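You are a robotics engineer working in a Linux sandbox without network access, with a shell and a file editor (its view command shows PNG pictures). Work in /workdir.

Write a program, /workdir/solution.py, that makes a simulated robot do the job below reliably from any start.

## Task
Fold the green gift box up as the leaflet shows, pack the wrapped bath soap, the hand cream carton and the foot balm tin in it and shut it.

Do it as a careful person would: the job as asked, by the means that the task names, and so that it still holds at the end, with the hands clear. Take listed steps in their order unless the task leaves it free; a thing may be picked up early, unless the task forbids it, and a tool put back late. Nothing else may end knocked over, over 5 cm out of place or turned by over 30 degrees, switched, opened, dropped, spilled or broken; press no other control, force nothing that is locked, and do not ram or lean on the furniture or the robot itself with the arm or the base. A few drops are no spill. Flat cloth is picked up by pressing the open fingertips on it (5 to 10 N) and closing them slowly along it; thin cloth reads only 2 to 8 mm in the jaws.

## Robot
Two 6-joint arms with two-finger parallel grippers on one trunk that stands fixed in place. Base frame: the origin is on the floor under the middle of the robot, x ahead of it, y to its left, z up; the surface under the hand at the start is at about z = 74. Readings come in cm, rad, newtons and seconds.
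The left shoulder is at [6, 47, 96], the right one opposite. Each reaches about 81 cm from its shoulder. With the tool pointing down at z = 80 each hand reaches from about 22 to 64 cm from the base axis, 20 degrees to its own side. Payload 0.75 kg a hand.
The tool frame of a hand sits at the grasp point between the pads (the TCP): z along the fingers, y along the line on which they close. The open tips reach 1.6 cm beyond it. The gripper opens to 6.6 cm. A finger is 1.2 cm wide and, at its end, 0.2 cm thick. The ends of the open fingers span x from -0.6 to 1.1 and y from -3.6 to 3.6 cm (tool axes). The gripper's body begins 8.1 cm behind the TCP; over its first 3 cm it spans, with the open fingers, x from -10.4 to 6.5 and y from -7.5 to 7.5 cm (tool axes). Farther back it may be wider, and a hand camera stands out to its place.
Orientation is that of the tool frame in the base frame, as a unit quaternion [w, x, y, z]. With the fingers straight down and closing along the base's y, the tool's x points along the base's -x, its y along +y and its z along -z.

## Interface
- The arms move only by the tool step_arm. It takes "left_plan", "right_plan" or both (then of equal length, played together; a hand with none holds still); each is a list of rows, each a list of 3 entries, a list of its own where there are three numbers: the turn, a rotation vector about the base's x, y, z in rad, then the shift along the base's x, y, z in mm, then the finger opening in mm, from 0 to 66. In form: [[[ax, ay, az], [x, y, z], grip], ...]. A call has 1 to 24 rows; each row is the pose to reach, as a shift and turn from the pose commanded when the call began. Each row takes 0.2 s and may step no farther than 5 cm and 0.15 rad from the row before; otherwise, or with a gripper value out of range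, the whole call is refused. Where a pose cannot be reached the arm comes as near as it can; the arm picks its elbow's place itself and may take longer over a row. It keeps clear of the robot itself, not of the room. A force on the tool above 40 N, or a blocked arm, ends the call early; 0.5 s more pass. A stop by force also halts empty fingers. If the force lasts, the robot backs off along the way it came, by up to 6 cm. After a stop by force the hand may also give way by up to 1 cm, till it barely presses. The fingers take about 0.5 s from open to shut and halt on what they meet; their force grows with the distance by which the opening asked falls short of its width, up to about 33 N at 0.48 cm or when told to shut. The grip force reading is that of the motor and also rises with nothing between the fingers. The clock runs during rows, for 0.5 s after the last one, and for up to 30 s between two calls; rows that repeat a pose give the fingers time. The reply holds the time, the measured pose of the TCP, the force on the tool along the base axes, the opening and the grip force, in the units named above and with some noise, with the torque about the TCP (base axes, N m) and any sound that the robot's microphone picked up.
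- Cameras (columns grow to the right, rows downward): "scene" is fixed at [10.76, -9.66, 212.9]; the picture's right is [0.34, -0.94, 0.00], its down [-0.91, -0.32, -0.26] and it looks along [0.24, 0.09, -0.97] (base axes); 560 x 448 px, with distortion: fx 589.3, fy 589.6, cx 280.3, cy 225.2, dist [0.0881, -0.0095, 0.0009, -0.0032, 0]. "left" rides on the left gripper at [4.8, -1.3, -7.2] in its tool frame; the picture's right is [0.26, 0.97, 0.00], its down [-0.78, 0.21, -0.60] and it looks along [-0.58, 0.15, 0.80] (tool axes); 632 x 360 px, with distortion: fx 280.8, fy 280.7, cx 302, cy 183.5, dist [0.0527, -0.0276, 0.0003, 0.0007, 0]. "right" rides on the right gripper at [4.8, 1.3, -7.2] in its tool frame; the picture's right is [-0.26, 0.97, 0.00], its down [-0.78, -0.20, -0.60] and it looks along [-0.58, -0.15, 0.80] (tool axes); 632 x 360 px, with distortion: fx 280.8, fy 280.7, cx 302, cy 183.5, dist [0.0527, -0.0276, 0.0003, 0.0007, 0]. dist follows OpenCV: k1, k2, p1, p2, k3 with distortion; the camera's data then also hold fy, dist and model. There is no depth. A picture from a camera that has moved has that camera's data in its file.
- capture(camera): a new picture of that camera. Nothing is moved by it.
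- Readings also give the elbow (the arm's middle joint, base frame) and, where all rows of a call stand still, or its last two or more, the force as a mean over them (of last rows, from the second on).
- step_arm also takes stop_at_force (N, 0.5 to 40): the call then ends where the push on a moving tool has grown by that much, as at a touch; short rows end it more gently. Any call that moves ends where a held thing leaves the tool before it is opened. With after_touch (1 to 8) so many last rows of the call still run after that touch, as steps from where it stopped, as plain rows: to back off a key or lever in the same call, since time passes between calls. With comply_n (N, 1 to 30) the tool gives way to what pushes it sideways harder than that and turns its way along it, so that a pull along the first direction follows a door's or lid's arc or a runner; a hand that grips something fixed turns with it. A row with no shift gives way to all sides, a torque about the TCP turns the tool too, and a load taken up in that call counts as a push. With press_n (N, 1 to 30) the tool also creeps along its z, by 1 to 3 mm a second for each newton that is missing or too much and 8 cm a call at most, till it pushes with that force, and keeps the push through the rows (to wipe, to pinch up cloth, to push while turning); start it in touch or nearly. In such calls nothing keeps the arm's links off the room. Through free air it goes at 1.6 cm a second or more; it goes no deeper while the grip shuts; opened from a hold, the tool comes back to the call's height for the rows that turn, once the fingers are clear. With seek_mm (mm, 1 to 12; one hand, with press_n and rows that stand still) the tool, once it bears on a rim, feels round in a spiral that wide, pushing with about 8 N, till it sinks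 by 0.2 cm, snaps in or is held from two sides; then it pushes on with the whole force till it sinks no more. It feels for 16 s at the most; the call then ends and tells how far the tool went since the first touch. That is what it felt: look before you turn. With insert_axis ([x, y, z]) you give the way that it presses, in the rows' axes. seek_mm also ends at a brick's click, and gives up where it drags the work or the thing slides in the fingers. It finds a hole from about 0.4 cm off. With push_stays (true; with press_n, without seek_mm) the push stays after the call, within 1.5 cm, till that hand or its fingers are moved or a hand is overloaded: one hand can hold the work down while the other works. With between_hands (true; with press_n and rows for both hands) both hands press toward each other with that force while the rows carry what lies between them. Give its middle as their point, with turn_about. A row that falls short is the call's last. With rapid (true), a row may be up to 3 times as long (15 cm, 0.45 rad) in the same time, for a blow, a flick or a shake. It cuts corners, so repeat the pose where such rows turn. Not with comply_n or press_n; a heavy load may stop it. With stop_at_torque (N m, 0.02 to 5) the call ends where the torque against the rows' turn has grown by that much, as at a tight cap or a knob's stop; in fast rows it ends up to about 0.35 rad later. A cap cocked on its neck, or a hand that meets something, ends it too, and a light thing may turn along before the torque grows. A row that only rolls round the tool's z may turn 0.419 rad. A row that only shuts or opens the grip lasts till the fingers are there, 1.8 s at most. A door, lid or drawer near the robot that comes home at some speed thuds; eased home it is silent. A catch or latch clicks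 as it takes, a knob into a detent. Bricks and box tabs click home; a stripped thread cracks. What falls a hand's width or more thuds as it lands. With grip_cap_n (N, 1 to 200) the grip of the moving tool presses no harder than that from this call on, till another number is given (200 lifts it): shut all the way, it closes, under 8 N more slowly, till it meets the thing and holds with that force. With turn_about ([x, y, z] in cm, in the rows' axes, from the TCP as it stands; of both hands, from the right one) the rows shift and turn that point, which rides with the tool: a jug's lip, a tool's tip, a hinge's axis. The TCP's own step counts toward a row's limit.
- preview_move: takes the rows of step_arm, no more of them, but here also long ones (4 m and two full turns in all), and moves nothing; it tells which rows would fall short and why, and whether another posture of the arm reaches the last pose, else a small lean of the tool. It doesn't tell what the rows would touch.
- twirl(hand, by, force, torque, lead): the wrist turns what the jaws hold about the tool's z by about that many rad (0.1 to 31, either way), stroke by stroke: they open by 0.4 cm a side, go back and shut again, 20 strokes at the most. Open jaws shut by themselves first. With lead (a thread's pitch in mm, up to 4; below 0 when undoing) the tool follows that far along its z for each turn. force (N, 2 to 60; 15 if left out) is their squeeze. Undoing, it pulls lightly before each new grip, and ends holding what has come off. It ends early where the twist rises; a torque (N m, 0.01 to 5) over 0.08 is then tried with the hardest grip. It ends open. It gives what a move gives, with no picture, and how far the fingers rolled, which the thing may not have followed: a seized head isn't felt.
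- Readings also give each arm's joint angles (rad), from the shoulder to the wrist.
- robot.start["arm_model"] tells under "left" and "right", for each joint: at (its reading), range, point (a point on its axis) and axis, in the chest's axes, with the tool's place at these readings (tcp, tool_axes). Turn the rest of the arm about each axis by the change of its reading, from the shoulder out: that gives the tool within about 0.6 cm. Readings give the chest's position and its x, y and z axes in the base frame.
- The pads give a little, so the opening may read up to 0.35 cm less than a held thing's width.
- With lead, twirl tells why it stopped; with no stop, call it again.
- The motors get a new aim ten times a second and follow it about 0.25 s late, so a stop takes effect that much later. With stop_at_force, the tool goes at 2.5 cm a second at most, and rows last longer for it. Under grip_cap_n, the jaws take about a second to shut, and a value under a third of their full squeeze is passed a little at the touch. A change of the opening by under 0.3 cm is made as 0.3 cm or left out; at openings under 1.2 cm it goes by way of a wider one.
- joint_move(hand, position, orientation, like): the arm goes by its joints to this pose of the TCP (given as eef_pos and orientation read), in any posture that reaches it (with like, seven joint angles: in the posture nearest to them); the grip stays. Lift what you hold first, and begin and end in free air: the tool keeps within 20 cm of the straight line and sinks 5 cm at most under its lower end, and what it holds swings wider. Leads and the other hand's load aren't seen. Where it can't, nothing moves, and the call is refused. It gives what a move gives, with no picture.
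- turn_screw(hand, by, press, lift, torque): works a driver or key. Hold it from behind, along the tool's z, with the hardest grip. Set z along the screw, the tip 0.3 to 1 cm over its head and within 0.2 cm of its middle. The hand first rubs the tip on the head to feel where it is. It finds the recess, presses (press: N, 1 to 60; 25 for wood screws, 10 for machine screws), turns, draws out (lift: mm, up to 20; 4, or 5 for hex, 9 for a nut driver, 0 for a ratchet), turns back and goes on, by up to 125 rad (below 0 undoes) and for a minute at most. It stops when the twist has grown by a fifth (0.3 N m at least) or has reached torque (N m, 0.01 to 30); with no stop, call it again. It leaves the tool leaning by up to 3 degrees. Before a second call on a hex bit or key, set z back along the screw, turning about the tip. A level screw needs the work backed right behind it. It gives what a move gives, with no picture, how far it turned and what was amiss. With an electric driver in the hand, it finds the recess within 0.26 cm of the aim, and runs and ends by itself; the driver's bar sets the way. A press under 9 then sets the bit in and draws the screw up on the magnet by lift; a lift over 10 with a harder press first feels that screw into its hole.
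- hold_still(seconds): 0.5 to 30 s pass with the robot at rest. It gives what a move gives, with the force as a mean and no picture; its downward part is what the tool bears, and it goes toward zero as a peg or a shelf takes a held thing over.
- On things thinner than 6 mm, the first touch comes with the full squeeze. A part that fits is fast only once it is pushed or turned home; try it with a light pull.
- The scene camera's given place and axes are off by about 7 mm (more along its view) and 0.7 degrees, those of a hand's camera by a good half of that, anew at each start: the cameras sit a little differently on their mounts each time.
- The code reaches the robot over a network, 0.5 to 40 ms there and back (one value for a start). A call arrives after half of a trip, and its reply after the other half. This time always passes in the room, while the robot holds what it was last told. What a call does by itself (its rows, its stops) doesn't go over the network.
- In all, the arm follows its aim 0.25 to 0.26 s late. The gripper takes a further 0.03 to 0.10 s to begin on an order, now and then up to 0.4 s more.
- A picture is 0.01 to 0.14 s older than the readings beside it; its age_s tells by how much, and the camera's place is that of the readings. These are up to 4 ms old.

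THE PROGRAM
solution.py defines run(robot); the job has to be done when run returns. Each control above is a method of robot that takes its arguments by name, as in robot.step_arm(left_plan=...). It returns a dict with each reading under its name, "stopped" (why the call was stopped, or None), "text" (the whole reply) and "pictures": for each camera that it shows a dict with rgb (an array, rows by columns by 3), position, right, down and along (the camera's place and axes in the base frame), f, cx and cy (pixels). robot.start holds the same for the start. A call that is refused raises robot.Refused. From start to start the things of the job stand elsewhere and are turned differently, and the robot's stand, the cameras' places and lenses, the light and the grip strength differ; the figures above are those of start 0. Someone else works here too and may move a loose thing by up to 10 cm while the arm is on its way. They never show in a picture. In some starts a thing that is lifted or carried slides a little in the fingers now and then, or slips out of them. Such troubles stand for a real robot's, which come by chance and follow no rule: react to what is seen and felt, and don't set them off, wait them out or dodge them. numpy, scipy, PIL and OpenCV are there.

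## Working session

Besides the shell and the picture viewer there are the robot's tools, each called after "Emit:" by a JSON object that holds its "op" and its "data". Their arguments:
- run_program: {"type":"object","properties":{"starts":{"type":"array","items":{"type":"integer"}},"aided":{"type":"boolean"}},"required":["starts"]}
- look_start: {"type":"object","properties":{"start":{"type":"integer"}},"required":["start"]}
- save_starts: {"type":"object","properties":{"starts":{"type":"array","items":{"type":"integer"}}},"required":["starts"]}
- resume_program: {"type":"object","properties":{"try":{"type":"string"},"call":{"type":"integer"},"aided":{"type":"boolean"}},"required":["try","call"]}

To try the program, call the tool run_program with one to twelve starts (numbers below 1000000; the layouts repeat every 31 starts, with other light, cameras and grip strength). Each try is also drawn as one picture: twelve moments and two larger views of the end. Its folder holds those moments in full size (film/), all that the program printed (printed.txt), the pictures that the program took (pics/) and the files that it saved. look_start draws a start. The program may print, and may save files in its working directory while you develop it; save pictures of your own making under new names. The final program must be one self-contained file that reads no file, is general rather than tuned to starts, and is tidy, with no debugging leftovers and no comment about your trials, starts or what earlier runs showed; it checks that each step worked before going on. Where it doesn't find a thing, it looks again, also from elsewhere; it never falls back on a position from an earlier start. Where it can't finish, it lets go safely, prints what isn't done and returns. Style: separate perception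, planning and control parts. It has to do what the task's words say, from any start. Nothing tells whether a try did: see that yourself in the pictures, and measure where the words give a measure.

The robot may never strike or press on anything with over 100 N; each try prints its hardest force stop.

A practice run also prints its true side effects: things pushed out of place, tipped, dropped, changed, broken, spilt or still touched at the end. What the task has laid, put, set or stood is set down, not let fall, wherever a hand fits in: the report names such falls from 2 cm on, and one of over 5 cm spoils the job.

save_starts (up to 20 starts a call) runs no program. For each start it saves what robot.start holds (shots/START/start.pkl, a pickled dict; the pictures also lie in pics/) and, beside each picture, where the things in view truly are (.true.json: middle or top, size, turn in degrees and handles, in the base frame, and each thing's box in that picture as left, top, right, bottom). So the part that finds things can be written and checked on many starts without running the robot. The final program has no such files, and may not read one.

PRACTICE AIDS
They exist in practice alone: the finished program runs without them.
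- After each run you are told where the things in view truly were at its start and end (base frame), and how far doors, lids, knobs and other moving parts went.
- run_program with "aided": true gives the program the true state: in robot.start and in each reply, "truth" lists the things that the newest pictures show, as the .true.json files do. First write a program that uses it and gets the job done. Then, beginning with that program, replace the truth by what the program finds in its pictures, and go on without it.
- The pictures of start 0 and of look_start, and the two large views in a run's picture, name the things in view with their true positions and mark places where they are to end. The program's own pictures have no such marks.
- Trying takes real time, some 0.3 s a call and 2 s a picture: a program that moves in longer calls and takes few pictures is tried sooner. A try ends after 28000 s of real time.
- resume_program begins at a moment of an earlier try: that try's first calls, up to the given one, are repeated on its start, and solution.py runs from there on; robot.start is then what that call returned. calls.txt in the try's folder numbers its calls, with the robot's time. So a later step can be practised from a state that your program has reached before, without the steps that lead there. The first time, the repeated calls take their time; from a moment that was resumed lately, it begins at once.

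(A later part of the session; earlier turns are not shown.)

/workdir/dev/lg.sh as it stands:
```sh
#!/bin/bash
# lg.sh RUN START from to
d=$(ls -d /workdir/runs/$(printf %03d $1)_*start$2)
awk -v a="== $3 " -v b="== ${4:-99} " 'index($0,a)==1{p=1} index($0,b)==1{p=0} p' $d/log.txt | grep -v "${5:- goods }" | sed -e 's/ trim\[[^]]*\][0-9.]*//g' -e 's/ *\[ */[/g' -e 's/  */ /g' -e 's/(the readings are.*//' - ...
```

```bash
cd /workdir; dev/lg.sh 135 381 2 | head -70
```

```text
== 2 #34 raise the first side[42s] 
 move Drag ('left', 1, 0, 0)[42.5 8.4 -9.5] ->[41. 14. -9.5]
 #38 approach l[42.5 8.4 -9.5] e[0.2 -0.7 -0.6] w0.000
 #47 move_box l[40.6 13.2 -10.7] e[0.2 -0.7 -0.6] w0.000
 plan Bend ('left side', 'left', 1, -3) 3.0 
 #51 approach l[40.6 13.2 -10.6] e[0.2 -0.7 -0.6] ls=3/0 lbe=1/0 lfe=8/0 w0.000
 52 1 F[-0. -0. 2.] in 0.93 6.38 out -5.67 6.10 tilt -2 g66/66/0
 53 3 F[0. 0. 2.] in 0.96 1.36 out -5.65 1.08 tilt -2 g66/66/0
 54 2 F[-3. 1. -2.] in 0.94 1.73 out -5.67 1.42 tilt -3 g66/66/0
 55 2 F[2. -2. 2.] in 0.59 1.17 out -6.01 0.94 tilt -2 g66/66/0
 56 2 F[0. -1. -2.] in 1.10 1.87 out -5.50 1.49 tilt -3 g66/66/0
 57 5 F[2. -1. 10.] in 1.00 0.45 out -5.60 0.08 tilt -3 g66/66/0
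 58 9 F[2. -3. 22.] in 0.89 0.42 out -5.26 0.11 tilt -3 g62/66/14
 59 21 F[8. -5. 24.] in 0.15 0.72 out -3.14 4.36 tilt 48 g49/54/6
 60 20 F[-3. 2. -1.] in 0.25 9.09 out -6.36 9.01 tilt -1 g66/47/0
 stroke 140 22(0.9 0.4 g61/13) 25(0.1 0.7 g49/6)
 #62 bend l[40.9 13.1 -10.5] e[0.2 -0.7 -0.5] ls=18/20 lbe=4/0 lfe=6/0 w0.000
 63 1 F[3. -2. 1.] in 0.86 6.50 out -5.75 6.35 tilt -1 g66/66/0
 64 3 F[-1. 0. 2.] in 1.13 1.65 out -5.48 1.45 tilt -2 g66/66/0
 65 2 F[1. -1. 2.] in 0.84 1.38 out -5.77 1.32 tilt -1 g66/66/0
 66 2 F[-0. 1. 2.] in 1.15 1.42 out -5.46 1.28 tilt -1 g66/66/0
 67 2 F[-3. 1. -2.] in 1.18 1.75 out -5.43 1.61 tilt -1 g66/66/0
 68 5 F[2. -0. 14.] in 1.07 0.40 out -5.47 0.26 tilt -1 g65/66/0
 69 10 F[-1. 2. 19.] in 0.87 0.43 out -4.80 0.29 tilt -1 g57/66/12
 70 21 F[7. -3. 19.] in 0.04 0.71 out -2.87 3.99 tilt 48 g44/53/12
 71 20 F[-3. 2. -2.] in 0.19 9.08 out -6.42 9.03 tilt -0 g66/42/0
 stroke 140 18(0.9 0.4 g56/12) 20(0.0 0.7 g43/11)
 #73 bend l[41. 13.2 -10.7] e[0.3 -0.7 -0.4] ls=33/34 lbe=4/0 lfe=3/0 w0.000
 74 1 F[3. -2. -0.] in 1.41 6.37 out -5.20 6.28 tilt -1 g66/66/0
 75 3 F[-1. 0. 2.] in 1.60 1.48 out -5.01 1.37 tilt -1 g66/66/0
 76 2 F[3. -2. 1.] in 1.64 1.46 out -4.97 1.36 tilt -1 g66/66/0
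 77 5 F[-1. -1. 7.] in 1.71 0.42 out -4.90 0.28 tilt -1 g66/66/0
 78 10 F[-2. -1. 21.] in 1.43 0.40 out -3.99 0.26 tilt -1 g54/66/4
 79 21 F[2. -1. 18.] in 1.17 0.60 out -1.25 3.27 tilt 48 g36/53/0
 80 20 F[-4. 3. -2.] in 1.26 9.05 out -5.35 9.00 tilt -0 g66/38/0
 stroke 140 21(1.4 0.4 g54/3) 18(1.2 0.6 g36/0)
 #82 bend l[40.7 13.2 -11. ] e[0.3 -0.7 -0.5] ls=55/54 lbe=1/0 lfe=1/0 w0.000
 83 1 F[4. -2. 1.] in 2.86 6.49 out -3.75 6.40 tilt -1 g66/66/0
 84 3 F[-0. -0. 2.] in 3.06 1.59 out -3.55 1.46 tilt -1 g66/66/0
 85 2 F[1. -0. 1.] in 2.76 1.38 out -3.85 1.29 tilt -1 g66/66/0
 86 2 F[1. -1. 0.] in 3.01 1.47 out -3.60 1.34 tilt -1 g66/66/0
 87 5 F[0. 1. 7.] in 3.06 0.40 out -3.52 0.25 tilt -1 g66/66/0
 88 9 F[-1. 0. 18.] in 2.84 0.38 out -2.51 0.24 tilt -1 g54/66/3
 89 24 F[7. -4. 23.] in 2.58 0.49 out 1.40 1.83 tilt 49 g18/53/7
 90 4 F[7. -4. 23.] in 2.58 0.50 out 1.42 1.82 tilt 49 g18/17/7
 91 20 F[-3. 3. -1.] in 2.71 8.77 out -3.90 8.76 tilt -0 g66/17/0
 stroke 140 18(2.8 0.4 g53/3) 24(2.6 0.5 g17/6)
 #93 bend l[40.3 13.4 -11.1] e[0.3 -0.7 -0.5] ls=80/79 lbe=-4/-4 lfe=-3/-4 w0.000
 94 1 F[3. -3. 0.] in 4.16 6.41 out -2.45 6.31 tilt -1 g66/66/0
 95 3 F[-0. 1. 1.] in 4.39 1.65 out -2.22 1.52 tilt -1 g66/66/0
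 96 2 F[-1. 1. 2.] in 4.26 1.40 out -2.35 1.31 tilt -1 g66/66/0
 97 5 F[1. -0. 16.] in 4.24 0.36 out -2.30 0.23 tilt -1 g65/66/0
 98 12 F[-1. 1. 21.] in 3.91 0.37 out -0.53 0.25 tilt -1 g44/66/2
 !99['stopped in row 24 (left hand): the held thing left the tool; the commanded pose is now the measured one']
 99 24 F[-3. 1. 3.] in 3.76 0.49 out 2.15 2.29 tilt 48 g24/44/6
 100 1 F[0. 0. 20.] in 3.78 0.49 out 2.17 2.29 tilt 48 g24/24/4
 101 20 F[-5. 2. -2.] in 3.48 8.71 out -3.13 8.72 tilt 0 g66/24/0
 stroke 140 20(3.9 0.4 g44/2) 19(3.8 0.5 g24/4)
 #103 bend l[39.8 13.7 -11.4] e[0.2 -0.7 -0.5] ls=84/83 lbe=-6/-6 lfe=-10/-6 w0.000
travel err[0.3 0.4 0.5][0. 0. -0.1]
#103[148s] lbe=-6 lfe=-6 ls=83
```

```bash
cd /workdir && wc -l src/*.py && cat src/e_control.py
```

```text
    94 src/a_head.py
   284 src/b_model.py
   475 src/c_see.py
   545 src/d_plan.py
   196 src/e_control.py
   324 src/f_skills.py
   450 src/g_job.py
  2368 total
# ---------------------------------------------------------------- control

FRICTION = np.radians([0.2, 0.72, 0.35, 0.05, 0.1, 0.15])
STIFFNESS = np.array([90, 286, 215, 60, 90, 15.])


class Arm:
    """One arm: its readings, its known errors and what it was last told.

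    `goal` is where the tool is meant to be and how hard it pushes there.  `command` is the
    pose that the robot is asked for to that end, with sag, friction and push allowed for.
    """

    def __init__(self, hand, reading):
        self.hand = hand
        self.offsets, self.trim, self.lag, self.heading = np.zeros((4, 6))
        self.read(reading)
        self.goal = Way(*self.pose(), 66, ZERO)
        position, axes = camera_pose(reading['pictures'][hand])
        self.from_camera = (self.goal.p - position) @ axes, axes.T @ self.goal.R
        self.command = forward(hand, self.q + SAG)

    def read(self, reading):
        R = Rotation.from_quat(np.roll(reading[f'{self.hand}_orientation'], -1)).as_matrix()
        self.q = inverse(self.hand, np.array(reading[f'{self.hand}_eef_pos']), R)
        self.gap, self.squeeze = 10 * reading[f'{self.hand}_finger_gap'], reading[f'{self.hand}_grasp_force']

    def read_picture(self, picture):
        position, axes = camera_pose(picture)
        self.q = inverse(self.hand, position + axes @ self.from_camera[0], axes @ self.from_camera[1])

    def pose(self):
        return forward(self.hand, self.q + self.offsets + self.trim)

    def at(self, point):
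        p, R = self.pose()
        return p + R @ point

    def balls(self):
        return arm_balls(self.hand, *self.pose(), self.gap)

    def correct(self, offsets, trim):
        """Take on new errors without moving."""
        q = inverse(self.hand, self.goal.p, self.goal.R) + offsets + trim - self.offsets - self.trim
        self.goal = Way(*forward(self.hand, q), self.goal.gap, self.goal.force)
        self.offsets, self.trim = offsets, trim

    def trim_by(self, error):
        """Allow for a small shift and turn of the tool that its camera has shown."""
        J, scale = jacobian(self.hand, self.q) / doubt(0.05, 0.1)[:, None], np.radians(1.5)
        trim = np.linalg.solve(J.T @ J + np.eye(6) / scale ** 2, J.T @ (error / doubt(0.05, 0.1)))
        self.correct(self.offsets, self.trim + trim)

    def wound(self, way):
        """The joint angles for a waypoint, and how far the push winds the soft joints up."""
        q = inverse(self.hand, way.p, way.R)
        if not way.force.any():
            return q, np.zeros(6)
        return q, way.force @ jacobian(self.hand, q, TIPS)[:3] / 100 / STIFFNESS

    def commands(self, rows):
        before, poses = sum(self.wound(self.goal)), []
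        for row in rows:
            q, wind = self.wound(row)
            if norm(forward(self.hand, q)[0] - row.p) > 0.5 or np.abs(q + wind - before).max() > 1:
                raise Setback(f'the {self.hand} hand cannot reach {row.p.round(1)}')
            moving = np.clip(self.heading + (q + wind - before) / 0.002, -1, 1)
            self.heading = np.where(np.abs(wind) > 0.7 * FRICTION, np.sign(wind), moving)
            before = q + wind
            asked = before - self.offsets - self.trim + SAG + self.lag + FRICTION * self.heading
            poses.append(forward(self.hand, np.minimum(asked, JOINT_HIGH - 0.005)))
        return poses


class Hands:
    """Drives both arms along waypoints."""

    def __init__(self, robot):
        self.robot, self.clicks = robot, 0
        self.arms = {hand: Arm(hand, robot.start) for hand in HANDS}

    def __getitem__(self, hand):
        return self.arms[hand]

    def call(self, tool, **arguments):
        try:
            reply = getattr(self.robot, tool)(**arguments)
        except self.robot.Refused as refusal:
            raise Setback(f'{tool} was refused: {refusal}') from refusal
        for arm in self.arms.values():
            arm.read(reply)
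        self.clicks += ' '.join(re.findall('heard:.*', reply['text'])).count('click')
        return reply

    def capture(self, camera):
        picture = self.robot.capture(camera=camera)['pictures'][camera]
        if camera in HANDS:
            self[camera].read_picture(picture)
        return picture

    def wait(self, seconds):
        self.call('hold_still', seconds=seconds)

    def follow(self, plans, speed=3., turn_rate=0.12, force_rate=5., hold=1, by_joints=False, **options):
        """Play a list of waypoints for each hand in `plans`, at so many cm, rad and N a row."""
        rows, last = {hand: [] for hand in plans}, {hand: self[hand].goal for hand in plans}
        for ways in zip(*plans.values()):
            legs = {hand: Leg(hand, last[hand], way, by_joints) for hand, way in zip(plans, ways)}
            count = max(leg.rows(speed, turn_rate, force_rate) for leg in legs.values())
            for hand, leg in legs.items():
                rows[hand] += [leg.at((i + 1) / count) for i in range(count)]
                last[hand] = rows[hand][-1]
        queue = {}
        for hand in plans:
            rows[hand] += [last[hand]] * hold
            if by_joints:
                self[hand].lag = np.zeros(6)
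            queue[hand] = list(zip(rows[hand], self[hand].commands(rows[hand])))
        self.play(queue, options)

    def play(self, queue, options):
        """Send rows until all are done.  A card that slips from the fingers only interrupts them."""
        slips = 0
        while any(queue.values()):
            self.shorten_steps(queue)
            plans = {f'{hand}_plan': [[to_rotvec(R @ self[hand].command[1].T).tolist(),
                                       (10 * (p - self[hand].command[0])).tolist(),
                                       float(np.clip(row.gap, 0, 66))] for row, (p, R) in rows[:24]]
                     for hand, rows in queue.items()}
            reply = self.call('step_arm', **plans, **options)
            stop = re.search(r'in row (\d+)', reply['stopped'] or '')
            short = re.search(r'out of reach.*?row (\d+)', reply['text'])
            done = int(stop.group(1)) - 1 if stop else int(short.group(1)) if short else 24
            for hand, rows in queue.items():
                if done:
                    self[hand].goal, self[hand].command = rows[:done][-1]
                del rows[:done]
            if reply['stopped']:
                slips, left = slips + 1, max(map(len, queue.values()))
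                slipped = 'held thing left' in reply['text'] and slips < 7
                for hand, arm in self.arms.items():
                    if not slipped:
                        arm.goal, arm.lag = Way(*arm.pose(), arm.goal.gap, ZERO), np.zeros(6)
                    elif hand not in queue and arm.goal.force.any():
                        queue[hand] = [(arm.goal, arm.command)] * left
                    arm.command = forward(hand, arm.q + SAG)
                if not slipped:
                    raise Setback(f'a move was stopped: {reply["stopped"]}')
            elif short:
                raise Setback('a pose was out of reach')

    def shorten_steps(self, queue):
        """Halve steps that are longer than a row may be."""
        i = 0
        while i < max(map(len, queue.values())):
            steps = {hand: (rows[i - 1][1] if i else self[hand].command, rows[i][1]) for hand, rows in queue.items()}
            if all(norm(b[0] - a[0]) < 4.9 and norm(to_rotvec(b[1] @ a[1].T)) < 0.147 for a, b in steps.values()):
                i += 1
                continue
            for hand, (a, b) in steps.items():
                halfway = ((a[0] + b[0]) / 2, from_rotvec(to_rotvec(b[1] @ a[1].T) / 2) @ a[1])
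                queue[hand].insert(i, (queue[hand][i][0], halfway))

    def go(self, hand, *ways, **options):
        self.follow({hand: ways}, **options)

    def take_bearings(self, hand):
        """In free air, see that the arm is about at its goal; if not, reckon its command anew."""
        arm = self[hand]
        if norm(arm.pose()[0] - arm.goal.p) > 1.2:
            arm.command = forward(hand, arm.q + SAG + arm.lag + FRICTION * arm.heading)
            self.go(hand, Way())

    def settle(self, hand):
        """In free air, take out what the arm falls short of its goal."""
        arm = self[hand]
        for _ in range(3):
            if norm(arm.pose()[0] - arm.goal.p) < 0.12:
                return
            short = inverse(hand, arm.goal.p, arm.goal.R) - arm.offsets - arm.trim - arm.q
            arm.lag = np.clip(arm.lag + short, -0.03, 0.03)
            arm.heading = np.where(np.abs(short) > 0.0015, np.sign(short), arm.heading)
            self.go(hand, Way())

    def touch(self, hand, way, **options):
        """Come down lightly on what is expected at a waypoint; returns where it was met."""
        self.go(hand, way.shifted(1.2 * UP)._replace(force=ZERO), **options)
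        self.settle(hand)
        self.go(hand, way, way._replace(force=-6 * UP), speed=0.6)
        return self[hand].at(way.point)

    def lift_off(self, hand, by, gap=None):
        """Stop pushing and draw back."""
        self.go(hand, Way(gap=gap, force=ZERO), Way(self[hand].pose()[0] + by), force_rate=8, hold=0)
```

```bash
cd /workdir && cat src/g_job.py
```

```text
# ---------------------------------------------------------------- the job

Crease = namedtuple('Crease', 'least aim peak limit')
CREASES = {'side': Crease(82, 85, 140, 145), 'wing': Crease(87, 90, 156, 168), 'flap': Crease(66, 73, 130, 150)}
EARS = ('right back ear', 'left back ear', 'right front ear', 'left front ear')
EAR_LEAST = (87, 87, 83, 83)
FRONT_HINGES = {'front wall': (0, 100), 'wall top': (0, 110), 'inner wall': (0, 115)}
LID_HINGES = {'back wall': (0, 100), 'lid': (-5, 100)}
LATCHED = {'front wall': 90, 'wall top': 86, 'inner wall': 94, 'left side': 89, 'right side': 89,
           'left front ear': 90, 'right front ear': 90}
SHUT = {'back wall': 89, 'lid': 92, 'lid flap': 87, 'left lid wing': 90, 'right lid wing': 90}
SPRUNG = {'back wall': 50, 'lid': 47, 'lid flap': 76}
TABS = 2
FAR_RIGHT = np.array([58., -32., TABLE])
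WALL_TOP = (0, -8.35, 5.6)
FRONT_WORK = [(Front,), (Seat,), (Pin, 'left', (0, 3, CARD))]
RAISING_WORK = [(LidLift,), (LidPush,), (Pin, 'right', (0, 0, CARD))]
SHUTTING_WORK = [(LidPush,), (Tuck,)]


def ear_work(name):
    return [(Ear, name), (Pin, 'left', (0, 8, CARD)) if 'front' in name else (Pin, 'right', (0, -8, CARD))]


class Job(Worker):
    """The steps of the job.  Each starts from what it finds, so it can be tried again."""

    def survey(self, pictures):
        """Find the leaflet, the table and the blank, roughly."""
        room = self.room
        for again in (False, True):
            room.leaflet = None
            views = [self.view(camera, None if again else pictures[camera]) for camera in ('scene', *HANDS)]
            room.leaflet = find_leaflet(views) or Leaflet(300, 0, 0)
            for view in views:
                view.hide(room.leaflet)
            found = search_box(views, Box(40, 10), range(-180, 180, 5))
            room.box, wrong = track_box(views[:1], found, {}, 2)
            room.table = Tabletop(views[0])
            if wrong < 0.1:
                return
            self.park(*HANDS)
        raise Trouble('the flat box is nowhere to be seen')

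    def calibrate(self):
        """Measure the arms' and cameras' errors against the flat blank, and note where all things are."""
        room, shots = self.room, []
        self.look(drift=2)
        for hand in HANDS:
            self.park(OTHER[hand])
            for way in lookouts(room, hand, self.box.at(0, 2 - 6 * MIRROR[hand])):
                self.travel(hand, way, hold=2)
                picture = self.hands.capture(hand)
                shots.append((hand, self.hands[hand].q, picture))
        self.travel('right', lookouts(room, 'right', FAR_RIGHT)[0])
        beyond = ('right', self.hands['right'].q, self.hands.capture('right'))
        self.park('right')
        if self.look(drift=2) > 1.2:
            raise Setback('the box has been moved')
        picture = self.hands.capture('scene')
        room.box, room.offsets = self.eyes.calibrate(shots, self.view('scene', picture), self.box, room.leaflet)
        for hand in HANDS:
            self.hands[hand].correct(room.offsets[hand], np.zeros(6))
        views = [self.eyes.scene_view(picture)]
        views += [self.eyes.hand_view(hand, picture, q + room.offsets[hand], 66) for hand, q, picture in (*shots, beyond)]
        room.leaflet = find_leaflet(views[:1] + views[1::3]) or room.leaflet
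        for view in views:
            view.hide(room.leaflet)
        views.append(self.view('right'))
        room.table = Tabletop(*views)
        self.seek_goods(self.spot_goods(views[:1] + views[:0:-1], GOOD_SIZES))

    def bend(self, name, later):
        """Work a panel's crease till the panel stays up by itself."""
        crease, plan, hardest = CREASES[name.split()[-1]], None, 0
        peak, hinges = crease.peak, {name: (-3, 125), **{ear: (-27, 7) for ear in EARS if PANELS[ear].parent == name}}
        for stroke in itertools.count():
            if name in self.creased or self.box.angles[name] >= crease.least - max(hardest - 1, 0):
                return self.creased.add(name)
            if stroke == 14:
                raise Cramped(f'the {name} does not stay up')
            if plan is None or self.room.rate(plan) < 0.3:
                self.make_ready([[(Bend, name)], *later])
                plan = self.choose(Bend.options(self.box, name))
                self.park(OTHER[plan.hand])
                plan = self.approach(plan, lambda plan: plan.keys[0], hinges)
            reached = self.bend_once(plan, peak, (-2.5, -2, -3.2)[stroke % 3])
            self.look(plan.hand, hinges=hinges, drift=1.5)
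            plan = plan.again(self.box)
            hardest += reached >= crease.limit
            if reached >= peak:
                peak = min(peak + 1.3 * max(crease.aim - self.box.angles[name], 0), crease.limit)

    def bend_once(self, plan, peak, level):
        """One stroke on a crease, towards `peak` if the panel stands high enough; returns the angle aimed at."""
        hands, hand, arm = self.hands, plan.hand, self.hands[plan.hand]
        rest, width, tilt = max(self.box.angles[plan.name], 0), plan.width, plan.TILT
        first = level if rest < 10 else -1.
        edge = width * cos(rest) + CARD / 2 * sin(rest)
        spot = plan.crease - min(6.1 - edge, 0.8 * width) * plan.out
        hands.go(hand, plan.way(spot + 6 * UP, first, 66), hold=0)
        aim = spot
        for _ in range(3):
            tip = hands.touch(hand, plan.way(aim, first, 66), grip_cap_n=15)
            astray = (tip - spot) @ plan.out
            if astray > -0.25:
                break
            aim = aim - astray * plan.out
        if abs(tip[2] - spot[2]) > 0.9:
            raise Setback(f'the finger did not come down beside the {plan.name}')
        gap = 10 * ((plan.crease - tip) @ plan.out + edge)
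        hands.go(hand, plan.way(tip, first, 66, -22 * UP),
                 *[plan.way(tip, first, g, opening=max(g, gap)) for g in (*np.arange(62, gap - 8, -4.), gap - 9)],
                 hold=3, force_rate=6)

        tip, back = arm.at(fingertip(-plan.sign, arm.gap)), arm.gap / 10 + 0.08 - edge
        height, ways = width * sin(rest), []
        for angle in np.linspace(first, tilt, 14)[1:]:
            slope = np.degrees(np.arcsin(np.clip((height + back * sin(angle)) / width, -1, sin(max(62, rest)))))
            gap = 10 * (back * cos(angle) + width * cos(slope) + CARD / 2 * sin(slope))
            ways.append(plan.way(tip, angle, gap - np.interp(slope, [25, 45, 62], [12, 8, 0]),
                                 np.interp(angle, [5, 30], [-22, -16]) * UP, gap))
        aimed = tilt + slope
        if slope > 52:
            aimed = min(peak, tilt + 90 + 30 * (back > 0.62 * width))
            reach = back * cos(tilt) + width * cos(aimed - tilt)
            if aimed > tilt + 90:
                reach = back * sin(180 - aimed) / sin(180 - aimed + tilt)
            last = 10 * (reach + CARD / 2)
            ways += [plan.way(tip, tilt, g) for g in (*np.arange(gap - 3.5, last + 3, -3.5), last)]
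        hands.go(hand, *ways, hold=8, grip_cap_n=15 if rest < 46 else 25)

        gaps, tip = np.linspace(min(arm.gap + 4, 65), 66, 8), arm.at(fingertip(-plan.sign, arm.gap))
        angles = np.interp(range(9), [1, 4, 8], [tilt, tilt - 8, 5])
        hands.go(hand, *[plan.way(tip, angle, g, -10 * UP, ahead)
                         for angle, g, ahead in zip(angles, [arm.goal.gap, *gaps], [*gaps, 66])],
                 Way(force=ZERO), plan.way(tip + UP, 5, 66), plan.way(tip + 8 * UP, 0, 66), force_rate=7)
        return aimed

    def fold_ear(self, name, later, least):
        hinges, peak = {name: (-30, 125)}, Ear.PEAK
        for _ in range(4):
            if self.box.angles[name] >= least:
                return
            self.make_ready([ear_work(name), *later])
            plan = self.choose(Ear.options(self.box, name))
            self.unpin(plan.hand)
            flat = self.box.angles['front wall' if 'back' in name else 'back wall'] < 15
            self.pin(plan, [(0, -y * plan.corner[1], CARD) for y in (11.5, 4, 1)] if flat else [WALL_TOP])
            plan = self.approach(plan.again(self.box),
                                 lambda plan: plan.way(self.box.angles[name], 30).shifted(6 * UP),
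                                 {name: (max(self.box.angles[name] - 25, -30), self.box.angles[name] + 25)})
            rest = self.box.angles[name]
            side = PANELS[name].parent
            splay = (self.box.on(side, PANELS[name].crease + 2 * PANELS[side].outward)
                     - self.box.folded({side: 90}).on(side, PANELS[name].crease + 2 * PANELS[side].outward))
            self.loosen(hinges)
            self.pinch(plan.hand, plan.way(rest, 30).shifted(splay * FLAT))
            self.hands.go(plan.hand, *[plan.way(angle, 0) for angle in (*np.arange(rest, peak, 6.3), peak)], hold=10)
            self.hands.go(plan.hand, *[plan.way(angle, 0) for angle in np.linspace(peak, 90, 12)],
                          Way(gap=30), plan.way(90, 50).shifted(6 * UP))
            self.room.box = self.box.folded({name: 90})
            self.look(plan.hand, hinges={**hinges, side: (self.box.angles[side], self.box.angles[side] + 1)})
            peak = Ear.PEAK + 5
        raise Trouble(f'the {name} does not stay in')

    def fold_front(self, later):
        if self.hands.clicks < TABS:
            self.latch_front(self.bring_front_over(later))
        self.room.box, self.loose = self.box.folded(LATCHED), {}
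        self.look('right')

    def bring_front_over(self, later):
        """Leaves the right hand pinching the front wall and the inner wall; returns its plan."""
        self.make_ready([FRONT_WORK, *later])
        plan = self.choose(Front.options(self.box))
        self.unpin('right')
        self.pin(plan, [(0, y, CARD) for y in (2, 3.5, 5, 11.5)])
        for _ in range(5):
            plan = self.approach(plan.again(self.box), lambda plan: plan.keys[0], FRONT_HINGES)
            if sum(self.box.angles[name] for name in FRONT_HINGES) > 42:
                self.roll_front(plan)
                return plan
            self.crease_front(plan)
        raise Trouble('the front wall does not come up')

    def crease_front(self, plan):
        """Lift the inner wall by its edge, take it, and bend the three creases by it."""
        hands, arm = self.hands, self.hands['right']
        hands.go('right', plan.way(-22, 4, 20, 66), hold=0)
        low = hands.touch('right', plan.way(-20.6, 0, 20, 66))[2] - TABLE
        hands.go('right', plan.way(-19.55, low, 20, 66, (8, 2)), speed=0.4, force_rate=2)
        ways = []
        for angle in (*np.arange(2, 26, 2.5), *range(27, 59, 3)):
            y, z = -14.3 - 5.3 * cos(angle), 5.3 * sin(angle)
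            ways.append(plan.way(y, z + low, 20, 66, 9 * unit([-8.65 - y, 0.7 * z])))
        hands.go('right', *ways, hold=5)
        hands.go('right', Way(force=ZERO), plan.way(-21, 3 + low, 20, 66), plan.way(-21.5, 1.5 + low, 42, 45),
                 plan.way(-20.5, 0.2 + low, 42, 45))
        hands.settle('right')
        hands.go('right', plan.way(-18.6, 0.25 + low, 42, 45), plan.way(-17.1, 3 + low, 42, 45, (2, -4)), speed=0.6)
        hands.go('right', *[plan.way(-17.1, 3.2 + low, 42, gap, opening=gap + 2) for gap in (36, 27, 18, 9, 0)],
                 hold=3, grip_cap_n=200)

        def holding(wall, bent, *push):
            spot = self.box.to_local(self.box.folded({'front wall': wall, 'wall top': bent / 2, 'inner wall': bent / 2})
                                     .on('inner wall', (0, -18.23, 0)))
            return plan.way(spot[1], spot[2] + low, np.clip(90 - wall - bent, -20, 42), 0, push)

        if arm.gap > 1.2:
            keys = [(15, 30, 2, -3), (8, 60, 6, 2), (3, 90, 8, 3), (0, 100, 10, 3)]
            hands.go('right', *[holding(*key) for key in between(keys, 7)], hold=10)
            keys = [(0, 88, 0, 0), (25, 75, 2, -5), (55, 58, 4, -5), (55, 58, 4, -5), (25, 75, 0, 0)]
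            hands.go('right', *[holding(*key) for key in between(keys, 7)])
        hands.go('right', Way(gap=40, force=ZERO), Way(arm.goal.p - 4 * arm.goal.R[:, 2]), plan.keys[0])

    def roll_front(self, plan):
        """Push the front wall up with one finger while the other brings the inner wall down, and pinch both."""
        hands, arm = self.hands, self.hands['right']
        hands.go('right', plan.rolling(-21.5, 7, 48, 20), plan.rolling(-20.5, 2.6, 56, 20),
                 plan.rolling(-18.5, 2.1, 56, 20), *[plan.rolling(-18.5, 2.1, 56, gap) for gap in (30, 40, 50)])
        hands.settle('right')
        keys = [(-18.5, 2.1, 56, 50, 0, 0), (-15.3, 3.2, 57, 59, 1, 0), (-11.2, 3.7, 57, 60, 1, 0),
                (-9.6, 3.6, 55, 58, 1, 1), (-9.1, 3.4, 43, 53, 0, 3), (-9, 3.3, 30, 46, 0, 4),
                (-9, 3.3, 10, 41, 0, 6), (-9, 3.2, -10, 30, 2, 4), (-8.9, 2.9, 0, 12, 2, 0)]
        hands.go('right', *[plan.rolling(*key[:4], key[4:]) for key in between(keys, 6)], grip_cap_n=200)
        for tilt in (-12, 0):
            hands.go('right', plan.rolling(-8.85 + arm.gap / 20, 2.6, tilt, 0, (2, 0)), hold=3)
        if not 5 < arm.gap < 13 or arm.at(TIPS)[2] > TABLE + 4.3:
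            raise Setback('the inner wall did not come down')

    def latch_front(self, plan):
        """Press on the wall top and stroke the pinched walls downward till the tabs click."""
        hands = self.hands
        self.room.box = self.box.folded(LATCHED)
        self.unpin('left')
        seat = self.choose(Seat.options(self.box))
        hands.go('right', Way(force=-UP))
        high = hands['right'].goal
        for shift in (0, -0.4, 0.3):
            if hands.clicks >= TABS:
                break
            hands.go('right', Way(gap=0), hold=3, grip_cap_n=200)
            seat = self.approach(seat, lambda plan: plan.keys[0])
            tip = hands.touch('left', seat.way.shifted(shift * plan.back))
            hands.go('left', Way(tip, force=-25 * UP, point=seat.way.point), hold=2)
            for _ in range(2):
                if hands.clicks < TABS:
                    hands.go('right', Way(gap=0), hold=3, grip_cap_n=15)
                    hands.go('right', Way(high.p - UP, force=-20 * UP), speed=0.3, force_rate=4, hold=2)
                    hands.go('right', Way(hands['right'].pose()[0], force=ZERO), Way(gap=16), force_rate=7, hold=3)
                    hands.go('right', high._replace(gap=16))
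            hands.lift_off('left', 3 * UP)
            hands.go('left', seat.keys[0], hold=0)
        hands.go('right', Way(gap=60, force=ZERO), hold=2, grip_cap_n=200)
        hands.lift_off('right', 9 * UP)
        if hands.clicks < TABS:
            raise Setback('the tabs did not click')

    def raise_lid(self, later):
        """Crease the back wall, so that it stands up with the lid."""
        hands, hinges = self.hands, {'back wall': (0, 95), 'lid': (0, 60)}
        for ear in EARS[:2]:
            self.fold_ear(ear, later, 85.5)
        for _ in range(3):
            self.make_ready([RAISING_WORK, *later])
            lift = self.choose(LidLift.options(self.box))
            self.unpin('left')
            self.pin(lift, [(0, 1, CARD), (0, -1, CARD), (0, -3, CARD)])
            lift = self.approach(lift.again(self.box), lambda plan: plan.way(plan.rest, 30).shifted(7 * UP), hinges)
            self.pinch('left', lift.way(lift.rest, 30), 11)
            hands.go('left', *[lift.way(angle, 0, 7) for angle in np.linspace(lift.rest, lift.TOP, 14)], hold=10)
            hands.go('left', *[lift.way(angle, 0, pull) for angle, pull in np.linspace((lift.TOP, 7), (30, 0), 8)],
                     Way(gap=35))
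            hands.go('left', Way(hands['left'].goal.p - 6 * hands['left'].goal.R[:, 2]), grip_cap_n=200)
            self.room.box = self.box.folded({'back wall': 30, 'lid': 3, 'lid flap': lift.flap - 4})
            self.approach(self.choose(LidPush.options(self.box)), lambda plan: plan.keys[0], hinges)
            if self.box.on('lid', (0, 30.28, 0))[2] > TABLE + 7:
                return self.unpin('right')
        raise Setback('the lid does not stay up')

    def pack(self, name):
        self.park('left')
        if self.packed:
            self.park('right')
            self.look(drift=2)
        self.spot_goods([self.view('scene')], [name, *self.packed])
        self.move_good(name, lambda: packed_places(self.box, name), into_box=True)
        self.packed.add(name)

    def repack(self):
        """Pack again what is seen outside the box or lying on another good."""
        for _ in range(4):
            self.park(*HANDS)
            self.look(drift=2)
            missing = self.spot_goods([self.view('scene')], PACKING)
            seen = [self.room.goods[name] for name in PACKING if name not in missing]
            amiss = [good.name for i, good in enumerate(seen)
                     if np.abs(self.box.to_local(good.ring(0))).max() > 9.8
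                     or any(earlier.gap_to(good) < -0.5 for earlier in seen[:i])]
            if not amiss:
                return
            self.packed.discard(amiss[0])
            self.pack(amiss[0])
        raise Trouble(f'the {amiss[0]} does not lie properly in the box')

    def shut(self):
        self.make_ready([SHUTTING_WORK])
        tuck = self.approach(self.choose(Tuck.options(self.box)), lambda plan: plan.keys[0], LID_HINGES)
        if self.box.angles['back wall'] + self.box.angles['lid'] < 160:
            self.tuck_flap(tuck, *self.swing_lid(tuck))
            self.check_shut(80)
        self.press_lid(tuck)
        self.check_shut(84)
        self.park('right')

    def check_shut(self, least):
        """See that the lid stays down with no hand on it."""
        self.room.box = self.box.folded(SHUT)
        self.park('left')
        self.travel('right', lookouts(self.room, 'right', self.box.at(0, -4))[1])
        views = [self.view(camera) for camera in ('scene', 'right')]
        fits = [track_box(views, self.box, {'lid': (60, 94)}, 0.8),
                track_box(views, self.box.folded(SPRUNG), LID_HINGES, 0.8)]
        self.room.box, wrong = min(fits, key=lambda fit: fit[1])
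        if wrong > 0.1 or self.box.angles['back wall'] + self.box.angles['lid'] < SHUT['back wall'] + least:
            raise Setback('the lid has sprung open')

    def swing_lid(self, tuck):
        """While the right hand steadies the box, get the left one under the lid and bring it half way over.

        Returns the left hand's plan and the angle of the lid that it aims at.
        """
        hands = self.hands
        tip = hands.touch('right', tuck.way(-8.4, 5.6))
        hands.go('right', Way(tip, force=-15 * UP, point=TIPS))
        push = self.approach(self.choose(LidPush.options(self.box)), lambda plan: plan.keys[0], LID_HINGES)
        wall, lid = self.box.angles['back wall'], self.box.angles['lid']
        if self.box.on('lid', (0, 30.28, 0))[2] < TABLE + 5:
            raise Setback('the lid lies too low')
        if wall + lid > 55:
            hands.go('left', *[push.straddle(50).shifted(back * push.back + up * UP)
                               for back, up in ((15, 2), (10, -1.2))], speed=2)
            hands.settle('left')
            hands.go('left', push.straddle(50).shifted(2.5 * push.back - 0.9 * UP), push.straddle(50, 2), speed=0.7)
        else:
            keys = [(wall, lid, 13, 2.6, 55), (50, max(lid, 10), 12, 0.2, 57), (70, max(lid, 12), 8, 0.2, 57),
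                    (85, max(lid, 15), 5, 0.2, 57), (92, max(lid, 20), 4.3, 0.2, 52), (92, 50, 4.3, 0.2, 45)]
            start = push.way(*keys[0])
            hands.go('left', start.shifted(6.5 * push.back + 3.5 * UP), start, speed=2)
            hands.settle('left')
            hands.go('left', *[push.way(*key) for key in between(keys, 7)])
        hands.go('left', *[push.straddle(angle, 0, 3 * i) for i, angle in enumerate((50, 52, 54, 55))], hold=2)
        hands.go('right', Way(force=ZERO), tuck.way(-13, 7.5))
        for aim in (55, 62, 69, 76):
            hands.go('left', push.straddle(aim, 0, 9), speed=0.3)
            lid = find_lid(self.view('right', leaflet=True), self.box.folded({'back wall': 90}))
            if lid and lid > 49:
                break
        if lid is None or lid > 72:
            raise Setback('the flap does not hang where it can be tucked in')
        self.room.box = self.box.folded({'back wall': 90, 'lid': lid})
        self.look('right')
        return push.again(self.box), aim

    def tuck_flap(self, tuck, push, aim):
        """Bend the flap in with the right hand and guide it into the box, while the left one presses the lid down."""
        hands, tuck = self.hands, tuck.again(self.box)
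        lid, flap = self.box.angles['lid'], self.box.angles['lid flap']
        hands.go('right', tuck.on_flap(lid, flap, 2.5), tuck.on_flap(lid, flap, 0.6))
        hands.settle('right')
        bent = min(172 - lid, 113)
        hands.go('right', *[tuck.on_flap(lid, angle, push=force)
                            for angle, force in between([(flap, 0), (bent, 3)], 10)])
        keys = between([(lid, aim, bent, 0, 9), (72, aim + 72 - lid, 112, 2, 9), (73, aim + 84 - lid, 110, 2, 16)], 9)
        hands.follow({'right': [tuck.on_flap(lid, flap, push=3) for lid, _, flap, _, _ in keys],
                      'left': [push.straddle(lid, forward, down) for _, lid, _, forward, down in keys]}, hold=4)
        hands.go('left', Way(hands['left'].pose()[0], force=-7 * UP))
        hands.go('right', Way(force=ZERO), tuck.way(-11.5, 7.5), speed=1)
        hands.go('left', push.straddle(aim + 88 - lid, 0, 14), speed=0.3, force_rate=3, hold=2)
        hands.lift_off('left', 9 * UP, 66)

    def press_lid(self, tuck):
        """Press the lid home near its front edge."""
        hands, tuck = self.hands, tuck.again(self.box)
        self.travel('right', tuck.way(-5.5, 11.5))
        hands.go('right', tuck.way(-5.5, 5.7), tuck.way(-5.5, 5.7)._replace(force=-8 * UP), speed=0.8, hold=2)
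        hands.lift_off('right', 9 * UP)

    def steps(self, pictures):
        """What is to be done, in words and as calls."""
        def side_order():
            sides = ['left side', 'right side']
            return sorted(sides, key=lambda side: -self.room.rate_work([(Bend, side)], self.box.pose[None])[0])

        lid_parts = ('right lid wing', 'left lid wing', 'lid flap')
        works = ([ear_work(name) for name in EARS] + [FRONT_WORK] + [[(Bend, name)] for name in lid_parts]
                 + [RAISING_WORK, SHUTTING_WORK])
        yield 'find the box', lambda: self.survey(pictures)
        yield 'measure the box and the goods', self.calibrate
        yield 'raise the first side', lambda: self.bend(side_order()[0], [[(Bend, side_order()[1])]])
        yield 'raise the second side', lambda: [self.bend(side, works) for side in side_order()]
        for i, name in enumerate(EARS):
            yield f'fold the {name} in', lambda name=name, i=i: self.fold_ear(name, works[i + 1:], EAR_LEAST[i])
        yield 'roll the front wall over the ears', lambda: self.fold_front(works[5:])
        for i, name in enumerate(lid_parts):
            yield f'fold the {name}', lambda name=name, i=i: self.bend(name, works[6 + i:])
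        yield 'raise the back wall and the lid', lambda: self.raise_lid(works[9:])
        for name in PACKING:
            yield f'pack the {name}', lambda name=name: self.pack(name)
        yield 'see that the goods are in the box', self.repack
        yield 'shut the lid', self.shut

    def persist(self, step):
        """Do a step, drawing back and looking anew after each setback."""
        self.loose, self.room.cramped = {}, []
        for tries in range(8):
            try:
                if tries:
                    self.recover()
                if tries and self.room.goods:
                    self.look_over()
                return step()
            except Setback as setback:
                if tries == 7:
                    raise
                print(f'Trying again: {setback}.')
                if isinstance(setback, Cramped):
                    self.room.cramped.append(self.box.pose)


def between(keys, count):
    """`count` steps from each row of numbers to the next."""
    return np.vstack([np.linspace(a, b, count + 1)[1:] for a, b in zip(keys, keys[1:])])


def run(robot):
    job = Job(robot)
    steps = list(job.steps(robot.start['pictures']))
    for i, (_, step) in enumerate(steps):
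        try:
            job.persist(step)
        except Trouble as trouble:
            print(f'Stopped: {trouble}. Not done: ' + '; '.join(words for words, _ in steps[i:]) + '.')
            try:
                job.recover()
            except Trouble as further:
                print(f'The hands could not be drawn back: {further}.')
            return
    print('The box is folded, packed and shut.')
```

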